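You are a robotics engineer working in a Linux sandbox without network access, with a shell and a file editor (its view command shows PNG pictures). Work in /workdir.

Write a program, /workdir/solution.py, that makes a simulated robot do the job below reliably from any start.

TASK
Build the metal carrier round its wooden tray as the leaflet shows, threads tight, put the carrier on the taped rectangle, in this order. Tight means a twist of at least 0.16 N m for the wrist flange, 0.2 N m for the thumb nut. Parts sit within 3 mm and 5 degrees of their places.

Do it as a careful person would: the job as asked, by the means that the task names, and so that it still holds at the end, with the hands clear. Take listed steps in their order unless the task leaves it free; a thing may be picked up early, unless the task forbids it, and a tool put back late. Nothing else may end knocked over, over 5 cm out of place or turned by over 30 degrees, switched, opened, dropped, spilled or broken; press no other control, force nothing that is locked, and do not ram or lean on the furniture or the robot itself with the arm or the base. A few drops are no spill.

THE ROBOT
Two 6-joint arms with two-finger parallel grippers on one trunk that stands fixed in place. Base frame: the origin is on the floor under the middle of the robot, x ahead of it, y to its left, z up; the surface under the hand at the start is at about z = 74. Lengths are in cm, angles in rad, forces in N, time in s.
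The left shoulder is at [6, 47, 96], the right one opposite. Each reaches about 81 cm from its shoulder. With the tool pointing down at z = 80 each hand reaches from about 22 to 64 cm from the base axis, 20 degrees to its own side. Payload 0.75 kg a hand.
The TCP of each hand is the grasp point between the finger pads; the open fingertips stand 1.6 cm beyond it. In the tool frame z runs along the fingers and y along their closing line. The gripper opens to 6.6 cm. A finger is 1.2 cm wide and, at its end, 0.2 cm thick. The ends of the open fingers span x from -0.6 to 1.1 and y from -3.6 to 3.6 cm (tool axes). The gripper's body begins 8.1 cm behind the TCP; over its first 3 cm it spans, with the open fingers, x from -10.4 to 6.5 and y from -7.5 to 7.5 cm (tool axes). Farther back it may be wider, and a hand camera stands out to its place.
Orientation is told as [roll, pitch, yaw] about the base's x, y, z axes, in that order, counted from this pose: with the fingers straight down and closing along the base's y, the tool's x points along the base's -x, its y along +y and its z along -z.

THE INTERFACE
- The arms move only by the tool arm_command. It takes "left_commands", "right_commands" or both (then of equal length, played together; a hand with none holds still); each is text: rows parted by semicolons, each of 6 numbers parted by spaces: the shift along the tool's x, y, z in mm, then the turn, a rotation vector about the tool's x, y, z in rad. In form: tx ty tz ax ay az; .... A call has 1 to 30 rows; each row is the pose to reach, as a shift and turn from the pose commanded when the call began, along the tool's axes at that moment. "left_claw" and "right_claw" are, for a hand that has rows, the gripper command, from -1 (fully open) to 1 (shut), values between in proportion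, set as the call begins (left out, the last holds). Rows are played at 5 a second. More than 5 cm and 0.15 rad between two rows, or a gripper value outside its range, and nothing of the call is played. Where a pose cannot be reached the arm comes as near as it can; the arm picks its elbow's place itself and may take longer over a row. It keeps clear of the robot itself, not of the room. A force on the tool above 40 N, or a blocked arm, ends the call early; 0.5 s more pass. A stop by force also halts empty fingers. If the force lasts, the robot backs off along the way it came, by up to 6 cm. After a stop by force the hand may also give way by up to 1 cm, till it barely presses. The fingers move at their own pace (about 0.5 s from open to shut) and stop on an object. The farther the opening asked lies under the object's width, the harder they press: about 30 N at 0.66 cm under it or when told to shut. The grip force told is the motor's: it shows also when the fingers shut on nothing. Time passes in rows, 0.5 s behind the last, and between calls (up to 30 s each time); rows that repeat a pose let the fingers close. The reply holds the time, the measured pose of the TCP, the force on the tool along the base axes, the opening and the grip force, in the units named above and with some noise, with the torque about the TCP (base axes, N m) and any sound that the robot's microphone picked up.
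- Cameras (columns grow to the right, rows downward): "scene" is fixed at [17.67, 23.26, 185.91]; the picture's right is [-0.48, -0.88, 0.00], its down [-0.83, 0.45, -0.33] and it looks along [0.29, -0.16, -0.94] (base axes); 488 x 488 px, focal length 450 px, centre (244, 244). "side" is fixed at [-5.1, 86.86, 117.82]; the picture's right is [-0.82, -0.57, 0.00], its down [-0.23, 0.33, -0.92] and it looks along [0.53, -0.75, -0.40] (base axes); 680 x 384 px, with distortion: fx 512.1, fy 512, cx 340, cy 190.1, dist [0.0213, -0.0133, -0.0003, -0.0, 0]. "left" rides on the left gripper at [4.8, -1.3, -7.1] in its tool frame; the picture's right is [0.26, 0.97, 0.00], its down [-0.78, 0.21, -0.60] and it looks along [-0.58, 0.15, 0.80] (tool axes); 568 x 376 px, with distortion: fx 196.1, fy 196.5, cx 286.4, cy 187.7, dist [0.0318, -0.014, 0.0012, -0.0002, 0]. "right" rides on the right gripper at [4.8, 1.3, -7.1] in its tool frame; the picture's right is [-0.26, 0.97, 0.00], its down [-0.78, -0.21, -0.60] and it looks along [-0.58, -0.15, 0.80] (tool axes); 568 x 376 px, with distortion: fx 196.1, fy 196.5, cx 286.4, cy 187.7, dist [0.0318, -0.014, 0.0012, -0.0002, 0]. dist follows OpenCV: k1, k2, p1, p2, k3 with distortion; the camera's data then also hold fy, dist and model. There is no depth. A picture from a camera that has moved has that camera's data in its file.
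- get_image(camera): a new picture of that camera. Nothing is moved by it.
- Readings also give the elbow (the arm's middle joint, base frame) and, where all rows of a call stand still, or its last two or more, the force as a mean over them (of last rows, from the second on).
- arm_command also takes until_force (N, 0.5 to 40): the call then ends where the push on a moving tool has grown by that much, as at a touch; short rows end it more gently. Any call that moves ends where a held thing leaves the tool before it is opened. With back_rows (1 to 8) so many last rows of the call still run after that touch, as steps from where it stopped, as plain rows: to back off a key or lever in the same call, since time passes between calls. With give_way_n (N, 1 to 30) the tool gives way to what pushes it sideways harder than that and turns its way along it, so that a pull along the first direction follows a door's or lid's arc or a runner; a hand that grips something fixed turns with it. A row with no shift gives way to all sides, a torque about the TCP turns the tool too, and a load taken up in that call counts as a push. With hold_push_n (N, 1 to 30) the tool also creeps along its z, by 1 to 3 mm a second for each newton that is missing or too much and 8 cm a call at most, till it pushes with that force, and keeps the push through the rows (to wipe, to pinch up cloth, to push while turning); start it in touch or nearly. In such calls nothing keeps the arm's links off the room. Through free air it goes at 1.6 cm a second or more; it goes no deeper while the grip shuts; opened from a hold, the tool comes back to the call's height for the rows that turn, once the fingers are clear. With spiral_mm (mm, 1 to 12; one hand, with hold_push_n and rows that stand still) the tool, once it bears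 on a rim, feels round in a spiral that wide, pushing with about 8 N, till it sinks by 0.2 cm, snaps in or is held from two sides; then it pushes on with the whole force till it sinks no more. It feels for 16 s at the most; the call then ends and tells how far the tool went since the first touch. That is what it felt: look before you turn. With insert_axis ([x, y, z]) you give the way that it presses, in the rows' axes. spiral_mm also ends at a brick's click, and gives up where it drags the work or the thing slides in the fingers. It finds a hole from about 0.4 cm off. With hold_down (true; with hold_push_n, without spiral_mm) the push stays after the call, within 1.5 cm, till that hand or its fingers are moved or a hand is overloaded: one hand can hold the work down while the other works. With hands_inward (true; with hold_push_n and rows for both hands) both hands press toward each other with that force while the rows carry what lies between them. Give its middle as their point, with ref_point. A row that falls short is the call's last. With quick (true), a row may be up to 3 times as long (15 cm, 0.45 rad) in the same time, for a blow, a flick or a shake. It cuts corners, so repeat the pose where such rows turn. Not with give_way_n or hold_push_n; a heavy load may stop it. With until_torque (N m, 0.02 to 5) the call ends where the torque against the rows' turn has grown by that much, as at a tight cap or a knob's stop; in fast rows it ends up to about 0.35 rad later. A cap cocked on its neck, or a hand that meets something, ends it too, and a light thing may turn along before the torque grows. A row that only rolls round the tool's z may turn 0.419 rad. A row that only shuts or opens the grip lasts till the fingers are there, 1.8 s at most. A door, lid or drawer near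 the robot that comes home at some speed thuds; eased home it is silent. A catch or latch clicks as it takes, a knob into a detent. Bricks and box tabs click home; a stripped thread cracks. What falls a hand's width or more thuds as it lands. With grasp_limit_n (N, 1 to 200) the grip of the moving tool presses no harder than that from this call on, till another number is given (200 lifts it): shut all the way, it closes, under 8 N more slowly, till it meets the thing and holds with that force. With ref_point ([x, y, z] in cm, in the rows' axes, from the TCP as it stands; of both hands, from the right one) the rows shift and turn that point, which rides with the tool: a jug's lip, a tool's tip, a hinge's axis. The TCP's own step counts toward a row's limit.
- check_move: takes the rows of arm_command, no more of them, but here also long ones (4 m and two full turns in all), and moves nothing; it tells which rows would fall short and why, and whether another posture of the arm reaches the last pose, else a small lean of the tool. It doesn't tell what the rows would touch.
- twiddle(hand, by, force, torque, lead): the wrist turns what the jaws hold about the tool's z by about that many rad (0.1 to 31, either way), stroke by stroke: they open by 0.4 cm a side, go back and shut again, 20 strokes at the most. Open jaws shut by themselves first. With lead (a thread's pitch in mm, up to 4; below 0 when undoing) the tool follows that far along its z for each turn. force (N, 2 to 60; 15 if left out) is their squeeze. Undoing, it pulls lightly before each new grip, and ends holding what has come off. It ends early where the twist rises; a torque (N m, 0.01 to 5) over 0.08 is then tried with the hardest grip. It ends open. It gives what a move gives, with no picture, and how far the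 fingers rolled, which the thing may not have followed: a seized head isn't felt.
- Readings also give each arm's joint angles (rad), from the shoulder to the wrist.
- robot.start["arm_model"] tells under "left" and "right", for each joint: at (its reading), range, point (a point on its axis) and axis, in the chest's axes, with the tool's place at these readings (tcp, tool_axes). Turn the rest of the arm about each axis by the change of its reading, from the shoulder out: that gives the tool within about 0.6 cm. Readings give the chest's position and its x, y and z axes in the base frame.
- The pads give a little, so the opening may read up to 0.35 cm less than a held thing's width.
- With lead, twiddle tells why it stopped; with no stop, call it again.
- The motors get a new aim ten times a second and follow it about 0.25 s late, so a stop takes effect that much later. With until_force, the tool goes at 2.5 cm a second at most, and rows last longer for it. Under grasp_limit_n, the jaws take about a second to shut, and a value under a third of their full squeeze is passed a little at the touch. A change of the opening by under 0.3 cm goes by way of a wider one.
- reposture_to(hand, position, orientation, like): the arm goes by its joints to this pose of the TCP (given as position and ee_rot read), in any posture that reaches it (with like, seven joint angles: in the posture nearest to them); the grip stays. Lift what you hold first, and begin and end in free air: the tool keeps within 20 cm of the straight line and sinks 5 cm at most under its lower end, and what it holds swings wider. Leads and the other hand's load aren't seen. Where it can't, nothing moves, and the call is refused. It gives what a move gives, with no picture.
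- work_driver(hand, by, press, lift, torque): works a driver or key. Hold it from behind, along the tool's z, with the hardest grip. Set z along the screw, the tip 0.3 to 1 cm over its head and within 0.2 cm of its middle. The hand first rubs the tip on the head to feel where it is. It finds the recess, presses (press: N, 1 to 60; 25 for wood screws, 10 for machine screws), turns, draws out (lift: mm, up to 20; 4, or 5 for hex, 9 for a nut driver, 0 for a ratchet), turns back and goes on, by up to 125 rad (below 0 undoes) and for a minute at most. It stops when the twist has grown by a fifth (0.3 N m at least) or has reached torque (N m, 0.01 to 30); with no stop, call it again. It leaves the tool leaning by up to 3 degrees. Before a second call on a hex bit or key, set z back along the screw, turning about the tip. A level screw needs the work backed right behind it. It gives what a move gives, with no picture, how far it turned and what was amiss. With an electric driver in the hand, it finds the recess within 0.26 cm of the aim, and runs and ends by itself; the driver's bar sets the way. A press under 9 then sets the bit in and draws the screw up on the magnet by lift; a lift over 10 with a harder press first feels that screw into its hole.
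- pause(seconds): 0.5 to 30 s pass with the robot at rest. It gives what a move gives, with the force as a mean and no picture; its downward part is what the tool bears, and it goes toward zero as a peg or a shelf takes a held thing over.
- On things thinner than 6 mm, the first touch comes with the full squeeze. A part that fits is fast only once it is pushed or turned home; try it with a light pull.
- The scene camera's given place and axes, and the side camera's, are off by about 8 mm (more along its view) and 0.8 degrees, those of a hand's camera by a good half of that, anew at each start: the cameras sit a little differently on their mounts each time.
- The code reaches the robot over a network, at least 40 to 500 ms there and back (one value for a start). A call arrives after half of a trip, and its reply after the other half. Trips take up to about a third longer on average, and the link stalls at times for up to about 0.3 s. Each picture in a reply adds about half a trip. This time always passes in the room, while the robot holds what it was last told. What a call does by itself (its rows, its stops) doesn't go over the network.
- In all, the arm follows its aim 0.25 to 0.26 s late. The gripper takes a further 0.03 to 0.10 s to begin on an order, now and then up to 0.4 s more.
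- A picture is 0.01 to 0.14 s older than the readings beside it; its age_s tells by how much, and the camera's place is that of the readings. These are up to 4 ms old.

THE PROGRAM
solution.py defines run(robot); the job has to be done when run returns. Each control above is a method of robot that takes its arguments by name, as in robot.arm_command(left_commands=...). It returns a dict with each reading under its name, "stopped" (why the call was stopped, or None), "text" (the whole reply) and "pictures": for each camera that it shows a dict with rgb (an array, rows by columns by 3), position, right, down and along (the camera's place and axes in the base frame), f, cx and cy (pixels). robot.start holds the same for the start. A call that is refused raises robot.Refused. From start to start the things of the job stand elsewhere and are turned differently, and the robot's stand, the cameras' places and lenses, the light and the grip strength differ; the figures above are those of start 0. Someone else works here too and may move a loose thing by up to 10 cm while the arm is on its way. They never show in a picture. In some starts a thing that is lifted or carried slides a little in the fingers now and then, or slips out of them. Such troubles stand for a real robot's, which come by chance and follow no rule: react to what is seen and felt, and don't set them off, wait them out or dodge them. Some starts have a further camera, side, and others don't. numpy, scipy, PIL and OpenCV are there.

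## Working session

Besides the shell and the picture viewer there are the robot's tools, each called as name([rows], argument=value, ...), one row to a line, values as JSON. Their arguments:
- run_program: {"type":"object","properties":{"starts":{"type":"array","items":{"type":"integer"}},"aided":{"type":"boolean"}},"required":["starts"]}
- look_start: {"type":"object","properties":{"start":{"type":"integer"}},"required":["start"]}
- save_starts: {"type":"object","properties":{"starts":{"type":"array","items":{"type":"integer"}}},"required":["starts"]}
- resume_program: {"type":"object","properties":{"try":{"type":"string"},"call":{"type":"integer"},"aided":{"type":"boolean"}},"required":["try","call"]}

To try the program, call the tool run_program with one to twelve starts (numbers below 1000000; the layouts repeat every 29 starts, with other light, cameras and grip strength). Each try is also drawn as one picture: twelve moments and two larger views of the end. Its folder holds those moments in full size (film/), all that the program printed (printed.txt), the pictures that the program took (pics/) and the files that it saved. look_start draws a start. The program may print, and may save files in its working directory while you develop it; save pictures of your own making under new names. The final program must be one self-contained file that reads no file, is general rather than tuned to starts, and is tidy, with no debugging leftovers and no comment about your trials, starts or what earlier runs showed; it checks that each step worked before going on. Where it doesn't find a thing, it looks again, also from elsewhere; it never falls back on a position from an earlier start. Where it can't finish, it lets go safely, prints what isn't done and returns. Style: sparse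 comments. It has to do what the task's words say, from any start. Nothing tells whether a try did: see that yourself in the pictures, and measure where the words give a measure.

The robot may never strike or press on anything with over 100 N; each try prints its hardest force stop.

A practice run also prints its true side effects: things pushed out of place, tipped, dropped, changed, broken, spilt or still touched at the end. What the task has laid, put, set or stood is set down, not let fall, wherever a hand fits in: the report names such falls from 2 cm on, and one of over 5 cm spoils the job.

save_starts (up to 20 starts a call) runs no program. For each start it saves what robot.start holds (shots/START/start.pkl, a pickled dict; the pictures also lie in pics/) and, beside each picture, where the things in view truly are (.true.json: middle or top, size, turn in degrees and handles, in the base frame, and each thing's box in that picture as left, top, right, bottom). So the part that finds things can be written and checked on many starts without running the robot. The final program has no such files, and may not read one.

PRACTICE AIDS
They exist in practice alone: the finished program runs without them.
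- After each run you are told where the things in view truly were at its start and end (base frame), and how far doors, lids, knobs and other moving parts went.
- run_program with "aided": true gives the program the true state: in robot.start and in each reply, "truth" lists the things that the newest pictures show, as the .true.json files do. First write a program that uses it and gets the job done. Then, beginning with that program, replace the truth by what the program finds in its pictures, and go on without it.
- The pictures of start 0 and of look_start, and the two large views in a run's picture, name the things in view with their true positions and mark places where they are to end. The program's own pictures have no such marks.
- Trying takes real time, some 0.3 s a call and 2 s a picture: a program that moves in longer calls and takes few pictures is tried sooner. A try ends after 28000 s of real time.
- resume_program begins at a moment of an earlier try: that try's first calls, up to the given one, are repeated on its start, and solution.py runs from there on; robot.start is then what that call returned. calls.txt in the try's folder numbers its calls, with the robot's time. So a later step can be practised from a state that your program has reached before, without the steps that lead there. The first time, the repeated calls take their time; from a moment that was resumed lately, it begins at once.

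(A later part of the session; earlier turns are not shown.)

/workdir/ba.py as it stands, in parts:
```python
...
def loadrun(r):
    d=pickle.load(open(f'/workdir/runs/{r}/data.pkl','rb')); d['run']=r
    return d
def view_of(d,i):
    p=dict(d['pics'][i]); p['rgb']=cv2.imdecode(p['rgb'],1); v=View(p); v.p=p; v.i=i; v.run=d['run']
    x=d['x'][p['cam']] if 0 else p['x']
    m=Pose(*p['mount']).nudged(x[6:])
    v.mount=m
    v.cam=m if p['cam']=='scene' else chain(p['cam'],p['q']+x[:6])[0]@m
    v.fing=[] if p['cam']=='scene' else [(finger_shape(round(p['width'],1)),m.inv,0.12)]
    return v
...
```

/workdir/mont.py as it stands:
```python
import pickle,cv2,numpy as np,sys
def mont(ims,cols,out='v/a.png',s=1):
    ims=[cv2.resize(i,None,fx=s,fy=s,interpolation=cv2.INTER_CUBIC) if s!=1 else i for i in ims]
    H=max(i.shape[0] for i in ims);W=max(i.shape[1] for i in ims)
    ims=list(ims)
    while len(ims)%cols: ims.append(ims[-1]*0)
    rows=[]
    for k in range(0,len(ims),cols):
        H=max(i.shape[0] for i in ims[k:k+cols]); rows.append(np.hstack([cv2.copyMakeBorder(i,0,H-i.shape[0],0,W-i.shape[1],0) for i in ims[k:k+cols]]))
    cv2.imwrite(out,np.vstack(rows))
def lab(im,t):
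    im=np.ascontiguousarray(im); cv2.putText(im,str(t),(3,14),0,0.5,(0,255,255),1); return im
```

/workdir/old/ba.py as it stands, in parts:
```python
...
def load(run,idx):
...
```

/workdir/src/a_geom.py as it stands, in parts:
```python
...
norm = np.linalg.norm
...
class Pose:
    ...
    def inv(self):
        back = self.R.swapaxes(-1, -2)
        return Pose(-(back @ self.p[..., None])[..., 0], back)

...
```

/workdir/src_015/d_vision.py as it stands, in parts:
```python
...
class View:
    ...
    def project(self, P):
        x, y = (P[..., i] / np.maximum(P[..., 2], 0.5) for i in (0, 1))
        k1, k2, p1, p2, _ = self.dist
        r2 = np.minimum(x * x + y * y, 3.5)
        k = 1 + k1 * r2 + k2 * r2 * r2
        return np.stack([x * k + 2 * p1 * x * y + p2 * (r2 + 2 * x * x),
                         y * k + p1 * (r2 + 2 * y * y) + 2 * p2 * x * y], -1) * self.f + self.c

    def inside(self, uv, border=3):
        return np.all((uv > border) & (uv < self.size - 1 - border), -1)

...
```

```bash
cd /workdir && cat ba.py | head -50; cat dev.py | head -60; python - <<'EOF'
import pickle
d=pickle.load(open('/workdir/runs/016_start0/data.pkl','rb'))
print(d['pics'][22]['truth'])
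EOF
```

```text
from dev import *
import inspect
from scipy.spatial import cKDTree
MAKE=dict(leaflet=leaflet_shape,rectangle=tape_shape,carrier=carrier_shape,tray=tray_shape,pad=pad_shape,rack=rack_shape,head=head_shape,flange=flange_shape,nut=nut_shape,coupler=coupler_shape,cartridge=cartridge_shape,plate=plate_shape)
_S={}
def SH(n):
    if n not in _S: _S[n]=MAKE[n]()
    return _S[n]
def loadrun(r):
    d=pickle.load(open(f'/workdir/runs/{r}/data.pkl','rb')); d['run']=r
    return d
def view_of(d,i):
    p=dict(d['pics'][i]); p['rgb']=cv2.imdecode(p['rgb'],1); v=View(p); v.p=p; v.i=i; v.run=d['run']
    x=d['x'][p['cam']] if 0 else p['x']
    m=Pose(*p['mount']).nudged(x[6:])
    v.mount=m
    v.cam=m if p['cam']=='scene' else chain(p['cam'],p['q']+x[:6])[0]@m
    v.fing=[] if p['cam']=='scene' else [(finger_shape(round(p['width'],1)),m.inv,0.12)]
    return v
def others_of(v,skip,rel=None):
    out=list(v.fing)
    fix=Pose() if rel is None else rel@(v.cam.inv@Pose(*v.p['state'][skip][1])).inv
    for j,(n,T) in enumerate(v.p['state']):
        if T is not None and j!=skip and len(SH(n).solids) and norm(T[0]-v.cam.p)<50: out.append((SH(n),fix@v.cam.inv@Pose(*T),0.06))
    return out
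def collect(runs,name,far=28,part=.3):
    out=[]
    for r in runs:
        d=loadrun(r)
        for i,p in enumerate(d['pics']):
            fs={f['i']:f for f in p['fits'] if p['state'][f['i']][0]==name and f['part']>part and f['share']>.5 and norm(f['rel'][0])<far}
            if fs and p['cam']!='scene':
                v=view_of(d,i)
                for f in fs.values():
                    rel=Pose(*f['rel']); out.append([v,rel,others_of(v,f['i'],rel)])
    return out
def dims(make): return {k:p.default for k,p in inspect.signature(make).parameters.items()}
def bundle(items,make,free=None,D=None,sig=(2,1.5,1,1,1),sd=0.3,px=2.5,prior=(.15,.15,.15,.006),fixed=(),zprior=.08):
    D0={**dims(make),**(D or {})}; D=dict(D0); free=[k for k in (free or D) if k not in fixed]; n=len(free); r0=[it[1] for it in items]
    for s in sig:
        sh=make(**D); shs=[make(**{**D,k:D[k]+1e-3}) for k in free]
        H=np.zeros((n+6*len(items),)*2); b=np.zeros(len(H)); rms=[]
        for i,(v,rel,oth) in enumerate(items):
            E=visible(v,sh,rel,oth,px); sl=slice(n+6*i,n+6*i+6)
            R=both(rel.R); pr=R@np.diag([1/.5**2,1/.5**2,1/zprior**2,1/prior[3]**2,1/prior[3]**2,1/.03**2])@R.T
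            H[sl,sl]+=pr; b[sl]-=pr@rel.minus(r0[i])
            if len(E)<5: continue
            r,w,J,share=matches(v,E,rel,s); w=w/s**2*.5
            eye=rel.inv.p
            step=round(0.1*1.5**round(np.log(max(px*max(norm(rel.p),9)/v.f[0],0.1)/0.1)/np.log(1.5)),3)
import pickle,json,sys,glob,time
for _f in sorted(glob.glob('/workdir/src/[a-k]_*.py')): exec(compile(open(_f).read(),_f,'exec'))
from mont import mont,lab
np.set_printoptions(precision=3,suppress=True,linewidth=200)
def draw(view,items,s=3,crop=None,others=(),col=(0,0,255),gam=1):
    im=cv2.resize(view.rgb[:,:,::-1],None,fx=s,fy=s,interpolation=cv2.INTER_CUBIC); allv=[np.zeros((0,2))]
    if gam!=1: im=(255*(im/255.)**gam).astype(np.uint8)
    for sh,rel in items:
        E=visible(view,sh,rel,[(a,b,-0.02) for a,b in items if b is not rel]+list(others),px=3)
        uv=(view.project(rel(E[:,:3]))+.5)*s-.5; allv.append(uv)
        for u in uv: cv2.circle(im,(int(u[0]*8),int(u[1]*8)),5,col,-1,cv2.LINE_AA,3)
    if isinstance(crop,str):
        uv=np.vstack(allv); a=np.maximum(uv.min(0)-10*s,0).astype(int); b=(uv.max(0)+10*s).astype(int); im=im[a[1]:b[1],a[0]:b[0]]
    elif crop: im=im[crop[1]*s:crop[3]*s,crop[0]*s:crop[2]*s]
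    return np.ascontiguousarray(im)
def rectify(view,rel,xr,yr,z,ppc=40,axes=(0,1,2),grid=True):
    xs=np.arange(xr[0],xr[1],1/ppc); ys=np.arange(yr[1],yr[0],-1/ppc)
    P=np.zeros((len(ys),len(xs),3)); P[...,axes[0]]=xs; P[...,axes[1]]=ys[:,None]; P[...,axes[2]]=z
    uv=view.project(P@rel.R.T+rel.p).astype(np.float32)
    im=cv2.remap(np.ascontiguousarray(view.rgb[:,:,::-1]),uv[...,0],uv[...,1],cv2.INTER_CUBIC)
    if grid:
      for x in range(int(np.ceil(xr[0])),int(xr[1])+1):
        u=int(round((x-xr[0])*ppc)); cv2.putText(im,str(x),(u-6,12),0,.4,(0,255,255),1)
        for y in range(int(np.ceil(yr[0])),int(yr[1])+1):
            v=int(round((yr[1]-y)*ppc)); cv2.drawMarker(im,(u,v),(255,0,255),0,5)
      for y in range(int(np.ceil(yr[0])),int(yr[1])+1): cv2.putText(im,str(y),(0,int((yr[1]-y)*ppc)+4),0,.4,(0,255,255),1)
    return im
def tpose(t):
    T=flat(*t.get('centre',t.get('top'))[:2],np.radians(t['yaw']))
    return T@Pose((0,.7,0)) if t['name']=='carrier' else T
def start(s): return pickle.load(open(f'/workdir/shots/{s}/start.pkl','rb'))
[{'name': 'carrier', 'centre': [54.1, -7.6, 82.9], 'size': [27.2, 20.2, 17.8], 'yaw': -179.0, 'tilt': 0, 'foot_top_z': [74.0, 91.8], 'handles': [[67.0, -8.1, 79.4], [41.2, -8.5, 79.4]]}, {'name': 'short wooden tray', 'centre': [44.3, 31.0, 75.1], 'size': [14.6, 17.8, 2.2], 'yaw': -81.0, 'tilt': 0, 'foot_top_z': [74.0, 76.2]}, {'name': 'inert cartridge', 'centre': [37.3, 48.4, 75.4], 'size': [2.0, 2.0, 13.6], 'yaw': 9.0, 'tilt': 91, 'foot_top_z': [74.1, 76.7]}, {'name': 'inert cartridge', 'centre': [40.7, 48.8, 75.4], 'size': [2.0, 2.0, 13.6], 'yaw': 9.0, 'tilt': 91, 'foot_top_z': [74.1, 76.7]}, {'name': 'inert cartridge', 'centre': [44.1, 49.2, 75.4], 'size': [2.0, 2.0, 13.6], 'yaw': 9.0, 'tilt': 91, 'foot_top_z': [74.1, 76.7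]}, {'name': 'inert cartridge', 'centre': [47.5, 49.6, 75.4], 'size': [2.0, 2.0, 13.6], 'yaw': 9.0, 'tilt': 91, 'foot_top_z': [74.1, 76.7]}, {'name': 'inert cartridge', 'centre': [50.8, 50.0, 75.4], 'size': [2.0, 2.0, 13.6], 'yaw': 9.0, 'tilt': 91, 'foot_top_z': [74.1, 76.7]}, {'name': 'pierced side plate', 'centre': [60.0, 34.4, 82.5], 'size': [0.4, 13.2, 15.0], 'yaw': -1.0, 'tilt': 0, 'foot_top_z': [75.0, 90.0]}, {'name': 'pierced side plate', 'centre': [65.0, 34.4, 82.5], 'size': [0.4, 13.2, 15.0], 'yaw': -1.0, 'tilt': 0, 'foot_top_z': [75.0, 90.0]}, {'name': 'air cylinder head', 'centre': [62.8, -31.5, 76.3], 'size': [21.6, 4.0, 4.6], 'yaw': 17.0, 'tilt': 0, 'foot_top_z': [74.0, 78.6]}, {'name': 'thumb nut', 'centre': [46.8, 6.9, 74.7], 'size': [2.6, 2.6, 1.5], 'yaw': -142.0, 'tilt': 0, 'foot_top_z': [74.0, 75.5]}, {'name': 'thumb nut', 'centre': [54.0, 55.5, 74.7], 'size': [2.6, 2.6, 1.5], 'yaw': 86.0, 'tilt': 180, 'foot_top_z': [74.0, 75.5]}, {'name': 'wrist flange', 'centre': [63.7, 46.6, 75.8], 'size': [4.2, 4.2, 3.6], 'yaw': 170.0, 'tilt': 0, 'foot_top_z': [74.0, 77.6]}, {'name': 'blue air coupler', 'centre': [75.8, 36.5, 75.4], 'size': [1.6, 1.6, 2.9], 'yaw': 75.0, 'tilt': 0, 'foot_top_z': [74.0, 76.9]}, {'name': 'blue air coupler', 'centre': [54.9, 16.5, 75.4], 'size': [1.6, 1.6, 2.9], 'yaw': -84.0, 'tilt': 0, 'foot_top_z': [74.0, 76.9]}, {'name': 'taped rectangle', 'top': [47.5, -28.5, 74.0], 'size': [33.0, 25.0], 'yaw': -90.0}]
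```

```bash
cd /workdir && cat > fall.py <<'EOF'
# dataset of fallen round parts: (run,start,pic,name,truth entry, belief-frame position)
from ba import *
def frame_fix(p):
    """affine xy map truth -> belief, from the large things"""
    A=[];Bv=[]
    for t in p['truth']:
        c=np.array(t.get('centre',t.get('top')))
        for n,T in p['state']:
            if T is None: continue
            if n in('tray','head','plate','cartridge','nut','flange','coupler','rectangle') and n in t['name'] and norm((T[0]-c)[:2])<2 and t.get('tilt',0) in(0,90,91): A.append(c[:2]); Bv.append(T[0][:2])
    return np.array(A),np.array(Bv)
def to_belief(p,c):
    A,Bv=frame_fix(p)
    if len(A)<2: return np.array(c)
    w=1/(100+((A-c[:2])**2).sum(1))**2
    return np.r_[c[:2]+(w@(Bv-A))/w.sum(),c[2]]
def fallen(runs,far=30):
    out=[]
    for r in runs:
        d=loadrun(r)
        for i,p in enumerate(d['pics']):
            for t in p['truth'] or ():
                n=[k for k in('nut','flange','coupler') if k in t['name']]
                if n and t['tilt']>20 and 74<t['centre'][2]<76.2:
                    if any(f['held'] for f in p['fits']): continue
                    out.append((d,i,n[0],t))
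    return out
def crop(d,i,t,half=3.2,size=200):
    v=view_of(d,i); c=to_belief(v.p,np.array(t['centre'])); P=v.cam.inv(c); uv=v.project(P); r=half*v.f[0]/P[2]
    if P[2]<3 or not v.inside(uv,5): return None,norm(P)
    k=size/(2*r); M=np.array([[k,0,size/2-k*uv[0]],[0,k,size/2-k*uv[1]]])
    im=cv2.warpAffine(v.rgb[:,:,::-1],M,(size,size),flags=cv2.INTER_CUBIC); im=(255*(im/255.)**.8).astype(np.uint8)
    return lab(im,'%s p%d d%.0f t%d'%(d['run'][9:],i,norm(P),t['tilt'])),norm(P)
if __name__=='__main__':
    ims=[]
    for d,i,n,t in fallen(['016_start%d'%s for s in range(12)]):
        if n==sys.argv[1]:
            im,dist=crop(d,i,t,{'nut':2.4,'flange':4,'coupler':2.6}[n])
            if im is not None and dist<float(sys.argv[2]): ims.append(im)
    print(len(ims)); mont(ims[:48],8)
EOF
python fall.py nut 24
```

```text
18
```

View /workdir/v/a.png

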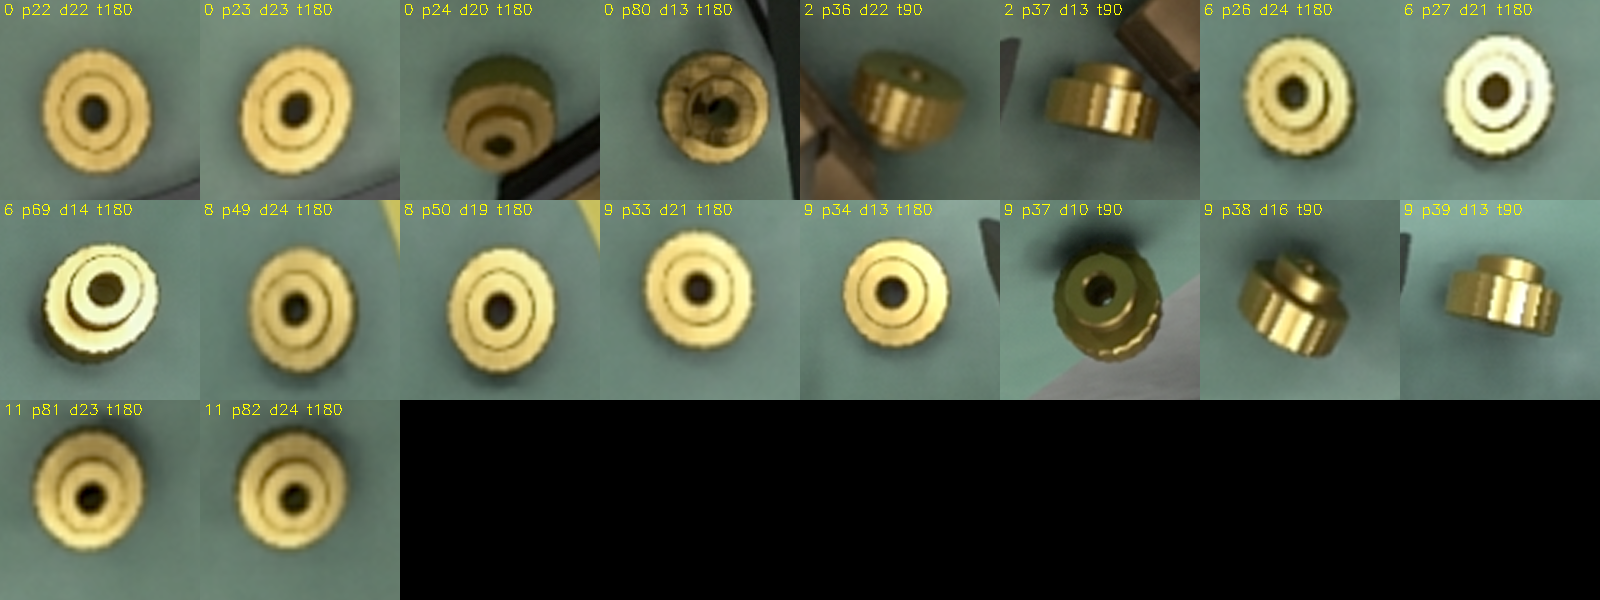

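```bash
cd /workdir && python fall.py flange 26 && cp v/a.png v/b.png && python fall.py coupler 22
```

```text
36
22
```

View /workdir/v/b.png

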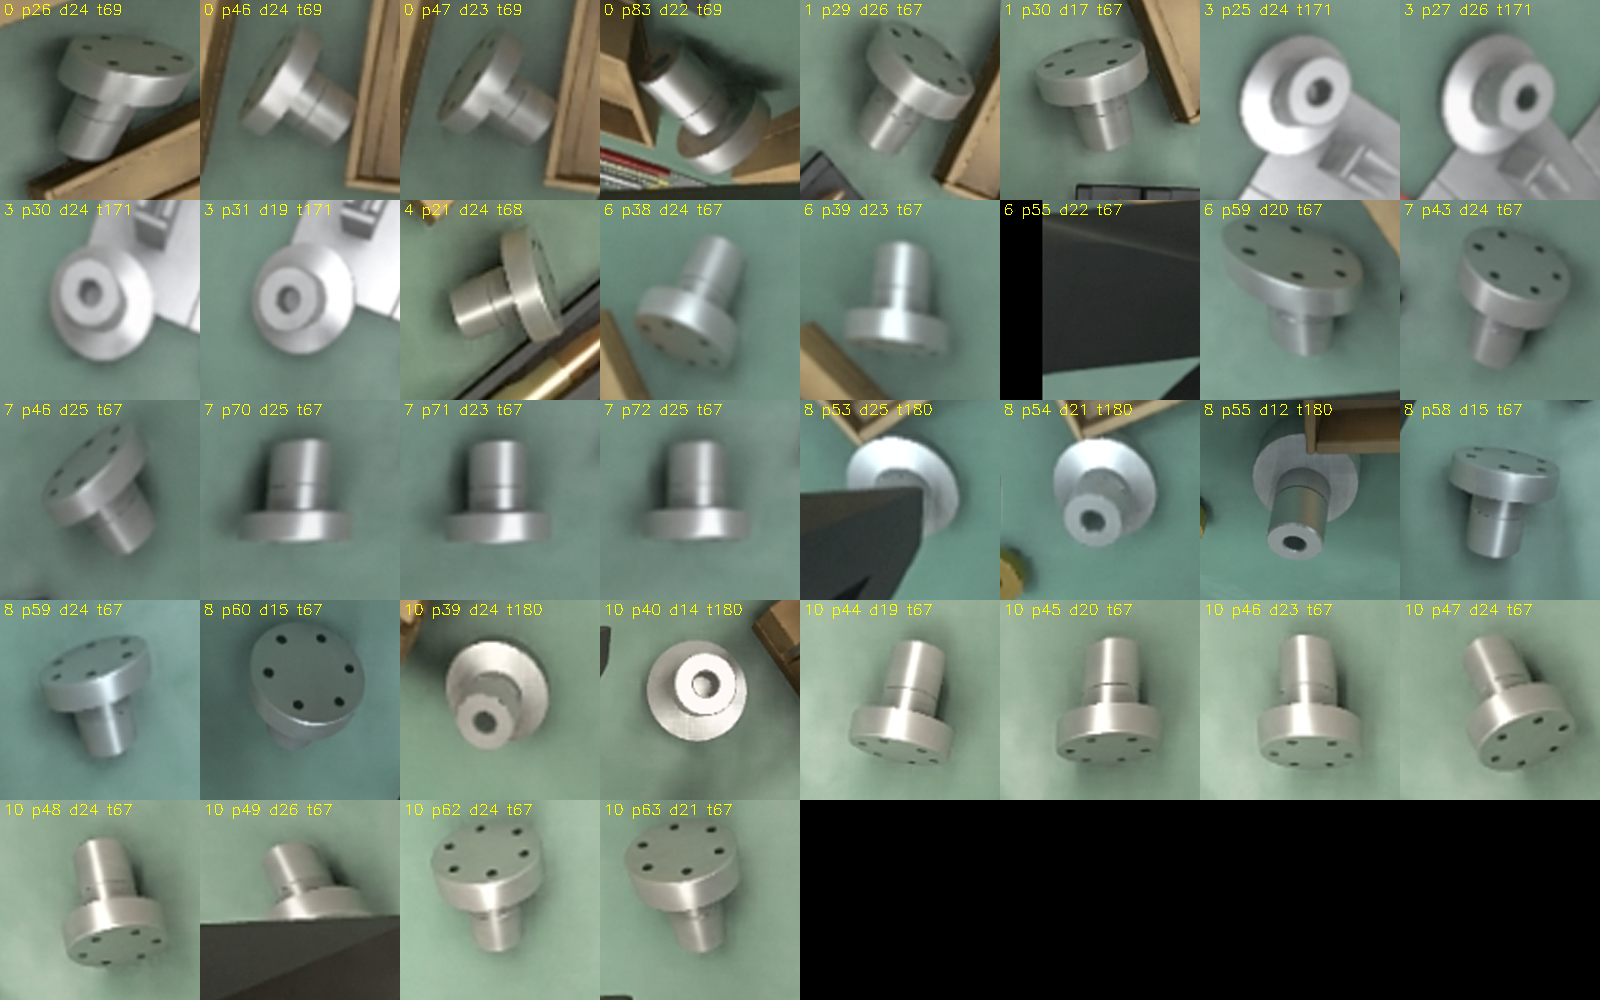

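View /workdir/v/a.png

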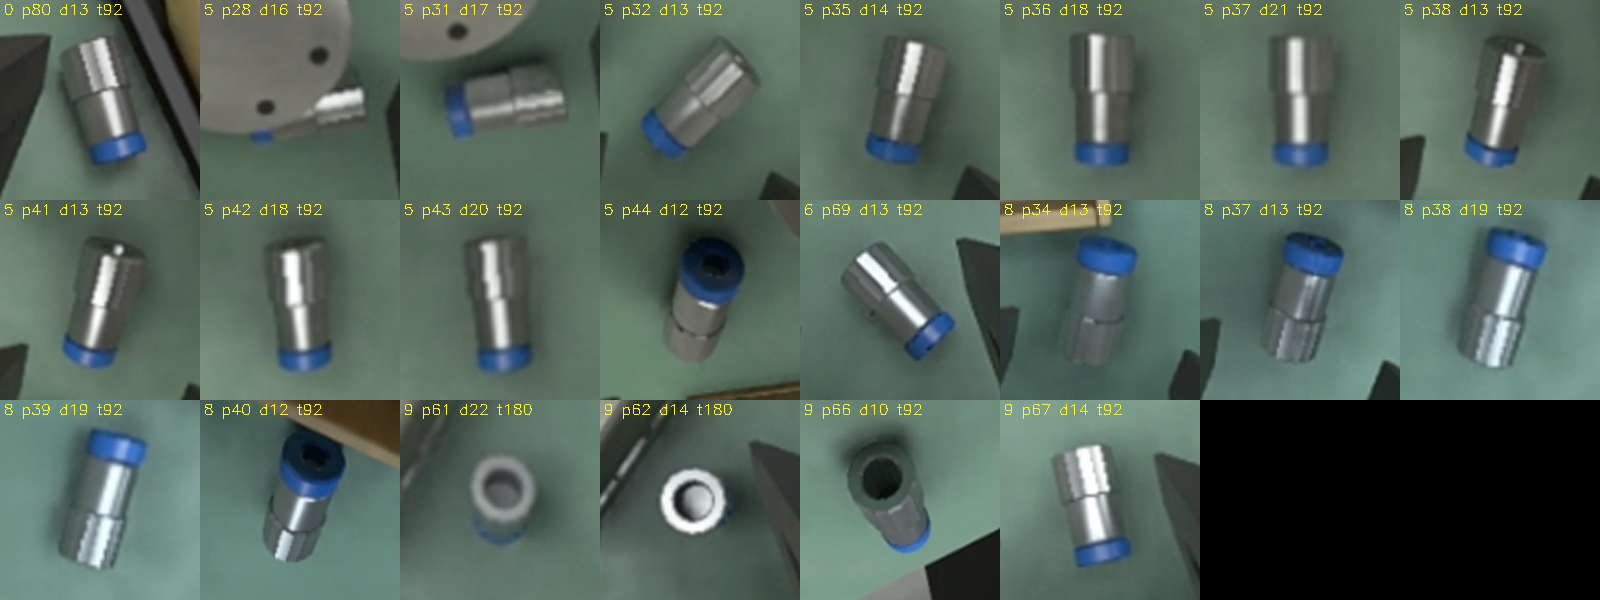

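```bash
cd /workdir && cat slips.py; python slips.py 2>&1 | tail -30; sed -n 132,143p src/c_parts.py; sed -n 50,75p ba.py
```

```text
import glob,re,os
for f in sorted(glob.glob('runs/*/log.txt')):
    L=open(f).read().splitlines()
    for i,l in enumerate(L):
        if 'left the tool' in l or ('slipped out' in l and 'left the tool' not in L[i-1]):
            prev=[x for x in L[:i] if '* take' in x]
            print(f.split('/')[1], re.sub(' +',' ',l)[:75],'|',re.sub(' +',' ',prev[-1])[:50] if prev else '')
015_start10 [1099 1875s p265] <arm_command> stops so far: 5, the hardest at 40 N | stop | [1087 1853s p263] * take left flange (74.48 32.80 
015_start10  raise Trouble(f"the {thing.name} has slipped out") | [1087 1853s p263] * take left flange (74.48 32.80 
015_start10 <run_path>.Trouble: the flange has slipped out | [1087 1853s p263] * take left flange (74.48 32.80 
015_start12 [315 606s p97] <arm_command> stopped in row 10 (left hand): the held thing  | [306 585s p96] * take left cartridge (34.63 41.66 
015_start12 [564 1052s p176] <arm_command> stopped in row 11 (left hand): the held thin | [554 1028s p175] * take left nut (46.23 28.97 74.0
015_start16 [165 316s p55] <arm_command> stopped in row 10 (left hand): the held thing  | [152 290s p53] * take left cartridge (42.59 39.63 
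015_start20 [1031 1675s p236] <arm_command> heard: thud | stops so far: 2, the hardest  | [1020 1655s p234] * take left flange (62.18 12.00 
015_start4 [642 1138s p151] <arm_command> stopped in row 6 (left hand): the held thing | [482 828s p130] * take left nut (29.94 -0.03 73.99
016_start0 [51 111s p21] * TROUBLE the nut has slipped out check_hold<step<persist | [41 87s p19] * take left nut (54.68 9.98 74.00 y0.
016_start0 [69 138s p26] * TROUBLE the flange has slipped out check_hold<step<persist | [57 118s p24] * take left flange (63.08 47.67 74.0
016_start0 [191 420s p78] * TROUBLE the coupler has slipped out check_hold<step<persis | [180 393s p76] * take left coupler (54.82 17.30 74
016_start1 [64 154s p26] * TROUBLE the flange has slipped out check_hold<step<persist | [54 131s p24] * take left flange (62.08 23.34 74.0
016_start10 [91 174s p38] * TROUBLE the flange has slipped out check_hold<step<persist | [80 151s p36] * take left flange (74.29 32.83 74.0
016_start11 [79 156s p33] * TROUBLE the coupler has slipped out check_hold<step<persist | [69 136s p31] * take left coupler (67.87 22.50 74.
016_start11 [187 364s p78] * TROUBLE the nut has slipped out check_hold<step<persist | [174 340s p76] * take right nut (57.68 -6.00 74.00
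016_start2 [85 182s p35] * TROUBLE the nut has slipped out check_hold<step<persist | [74 157s p33] * take left nut (31.44 6.63 74.00 y0
016_start3 [63 152s p25] * TROUBLE the flange has slipped out check_hold<step<persist | [53 129s p23] * take left flange (76.05 38.73 74.0
016_start4 [58 136s p20] * TROUBLE the flange has slipped out check_hold<step<persist | [41 95s p18] * take left flange (66.28 19.62 74.00
016_start5 [63 142s p26] * TROUBLE the coupler has slipped out check_hold<step<persist | [52 114s p24] * take left coupler (65.69 15.54 74.
016_start5 [154 315s p53] * TROUBLE the nut has slipped out check_hold<step<persist | [144 294s p51] * take left nut (36.63 1.02 74.00 y
016_start5 [173 349s p59] * TROUBLE the flange has slipped out check_hold<step<persist | [160 325s p56] * take left flange (43.17 12.97 74.
016_start6 [63 148s p25] * TROUBLE the nut has slipped out check_hold<step<persist | [52 124s p23] * take right nut (33.39 -33.21 74.00
016_start6 [80 183s p30] * TROUBLE the flange has slipped out check_hold<step<persist | [69 157s p28] * take left flange (52.79 9.34 74.00
016_start6 [168 398s p67] * TROUBLE the coupler has slipped out check_hold<step<persis | [157 370s p65] * take right coupler (29.17 -7.10 7
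016_start7 [104 223s p43] * TROUBLE the flange has slipped out check_hold<step<persist | [94 200s p41] * take left flange (53.55 12.69 74.0
016_start8 [80 179s p32] * TROUBLE the coupler has slipped out check_hold<step<persist | [70 156s p30] * take left coupler (62.32 15.75 74.
016_start8 [134 277s p48] * TROUBLE the nut has slipped out check_hold<step<persist | [123 254s p46] * take right nut (43.84 -29.13 74.0
016_start8 [152 311s p53] * TROUBLE the flange has slipped out check_hold<step<persist | [140 286s p51] * take left flange (53.83 18.99 74.
016_start9 [80 197s p32] * TROUBLE the nut has slipped out check_hold<step<persist | [69 169s p30] * take right nut (33.59 -5.37 74.00 
016_start9 [145 338s p48] * TROUBLE the coupler has slipped out check_hold<step<persis | [133 305s p46] * take right coupler (66.45 -16.38 


def round_shape(r, z, colour):
    S = Shape()
    S.bulk((-r, r), (-r, r), (0, z))
    S.paint(circle((0, 0, z), 0.6 * r, 6), colour, 2)
    S.paint(circle((0, 0, z), r + 0.9, 10), GROUND, 1)
    return S


@functools.cache
def tipped(shape, tilt):
            step=round(0.1*1.5**round(np.log(max(px*max(norm(rel.p),9)/v.f[0],0.1)/0.1)/np.log(1.5)),3)
            A=np.zeros((len(E),n+6)); A[:,n:]=J
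            for j,s2 in enumerate(shs):
                E2=s2.edges(eye,step); dd,ix=cKDTree(np.c_[E2[:,:3],E2[:,3:6]*.02]).query(np.c_[E[:,:3],E[:,3:6]*.02])
                d=(E2[ix,:3]-E[:,:3])/1e-3; d[dd>0.005]=0
                A[:,j]=np.sum(J[:,:3]*(d@rel.R.T),1)
            at=np.r_[np.arange(n),n+6*i+np.arange(6)]
            H[np.ix_(at,at)]+=A.T@(A*w[:,None]); b[at]+=A.T@(w*r); rms.append((np.sqrt(w@r**2/w.sum()),share))
        for j,k in enumerate(free): H[j,j]+=1/sd**2; b[j]+=(D0[k]-D[k])/sd**2
        x=np.linalg.solve(H,b)
        for j,k in enumerate(free): D[k]+=x[j]
        for i,it in enumerate(items): it[1]=it[1].nudged(x[n+6*i:n+6*i+6])
    C=np.sqrt(np.diag(np.linalg.inv(H)))
    print(', '.join('%s=%.3f(%.0f)'%(k,D[k],C[j]*1000) for j,k in enumerate(free))); print('rms,share',np.mean(rms,0),len(items))
    return D
def show(items,sh,out='v/a.png',cols=4,W=380,raw=True,gam=1):
    ims=[]
    for v,rel,oth in items:
        E=sh.edges(rel.inv.p,.3); uv=v.project(rel(E[:,:3])); uv=uv[v.inside(uv)]; 
        a=np.maximum(uv.min(0)-6,0).astype(int); b=(uv.max(0)+6).astype(int); s=max(1,int(np.ceil(W/(b-a).max())))
        for items_ in ([[]] if raw else [])+[[(sh,rel)]]:
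            im=draw(v,items_,s,(*a,*b),oth,gam=gam); k=W/max(im.shape[:2]); ims.append(lab(cv2.resize(im,None,fx=k,fy=k,interpolation=cv2.INTER_AREA),'%s %d'%(v.run[-3:],v.i)))
    mont(ims,cols,out)
R6=['006_start%d'%s for s in (0,4,6,28)]
def calls(run,a,b,hand='left',name=None):
    d=loadrun(run)
```

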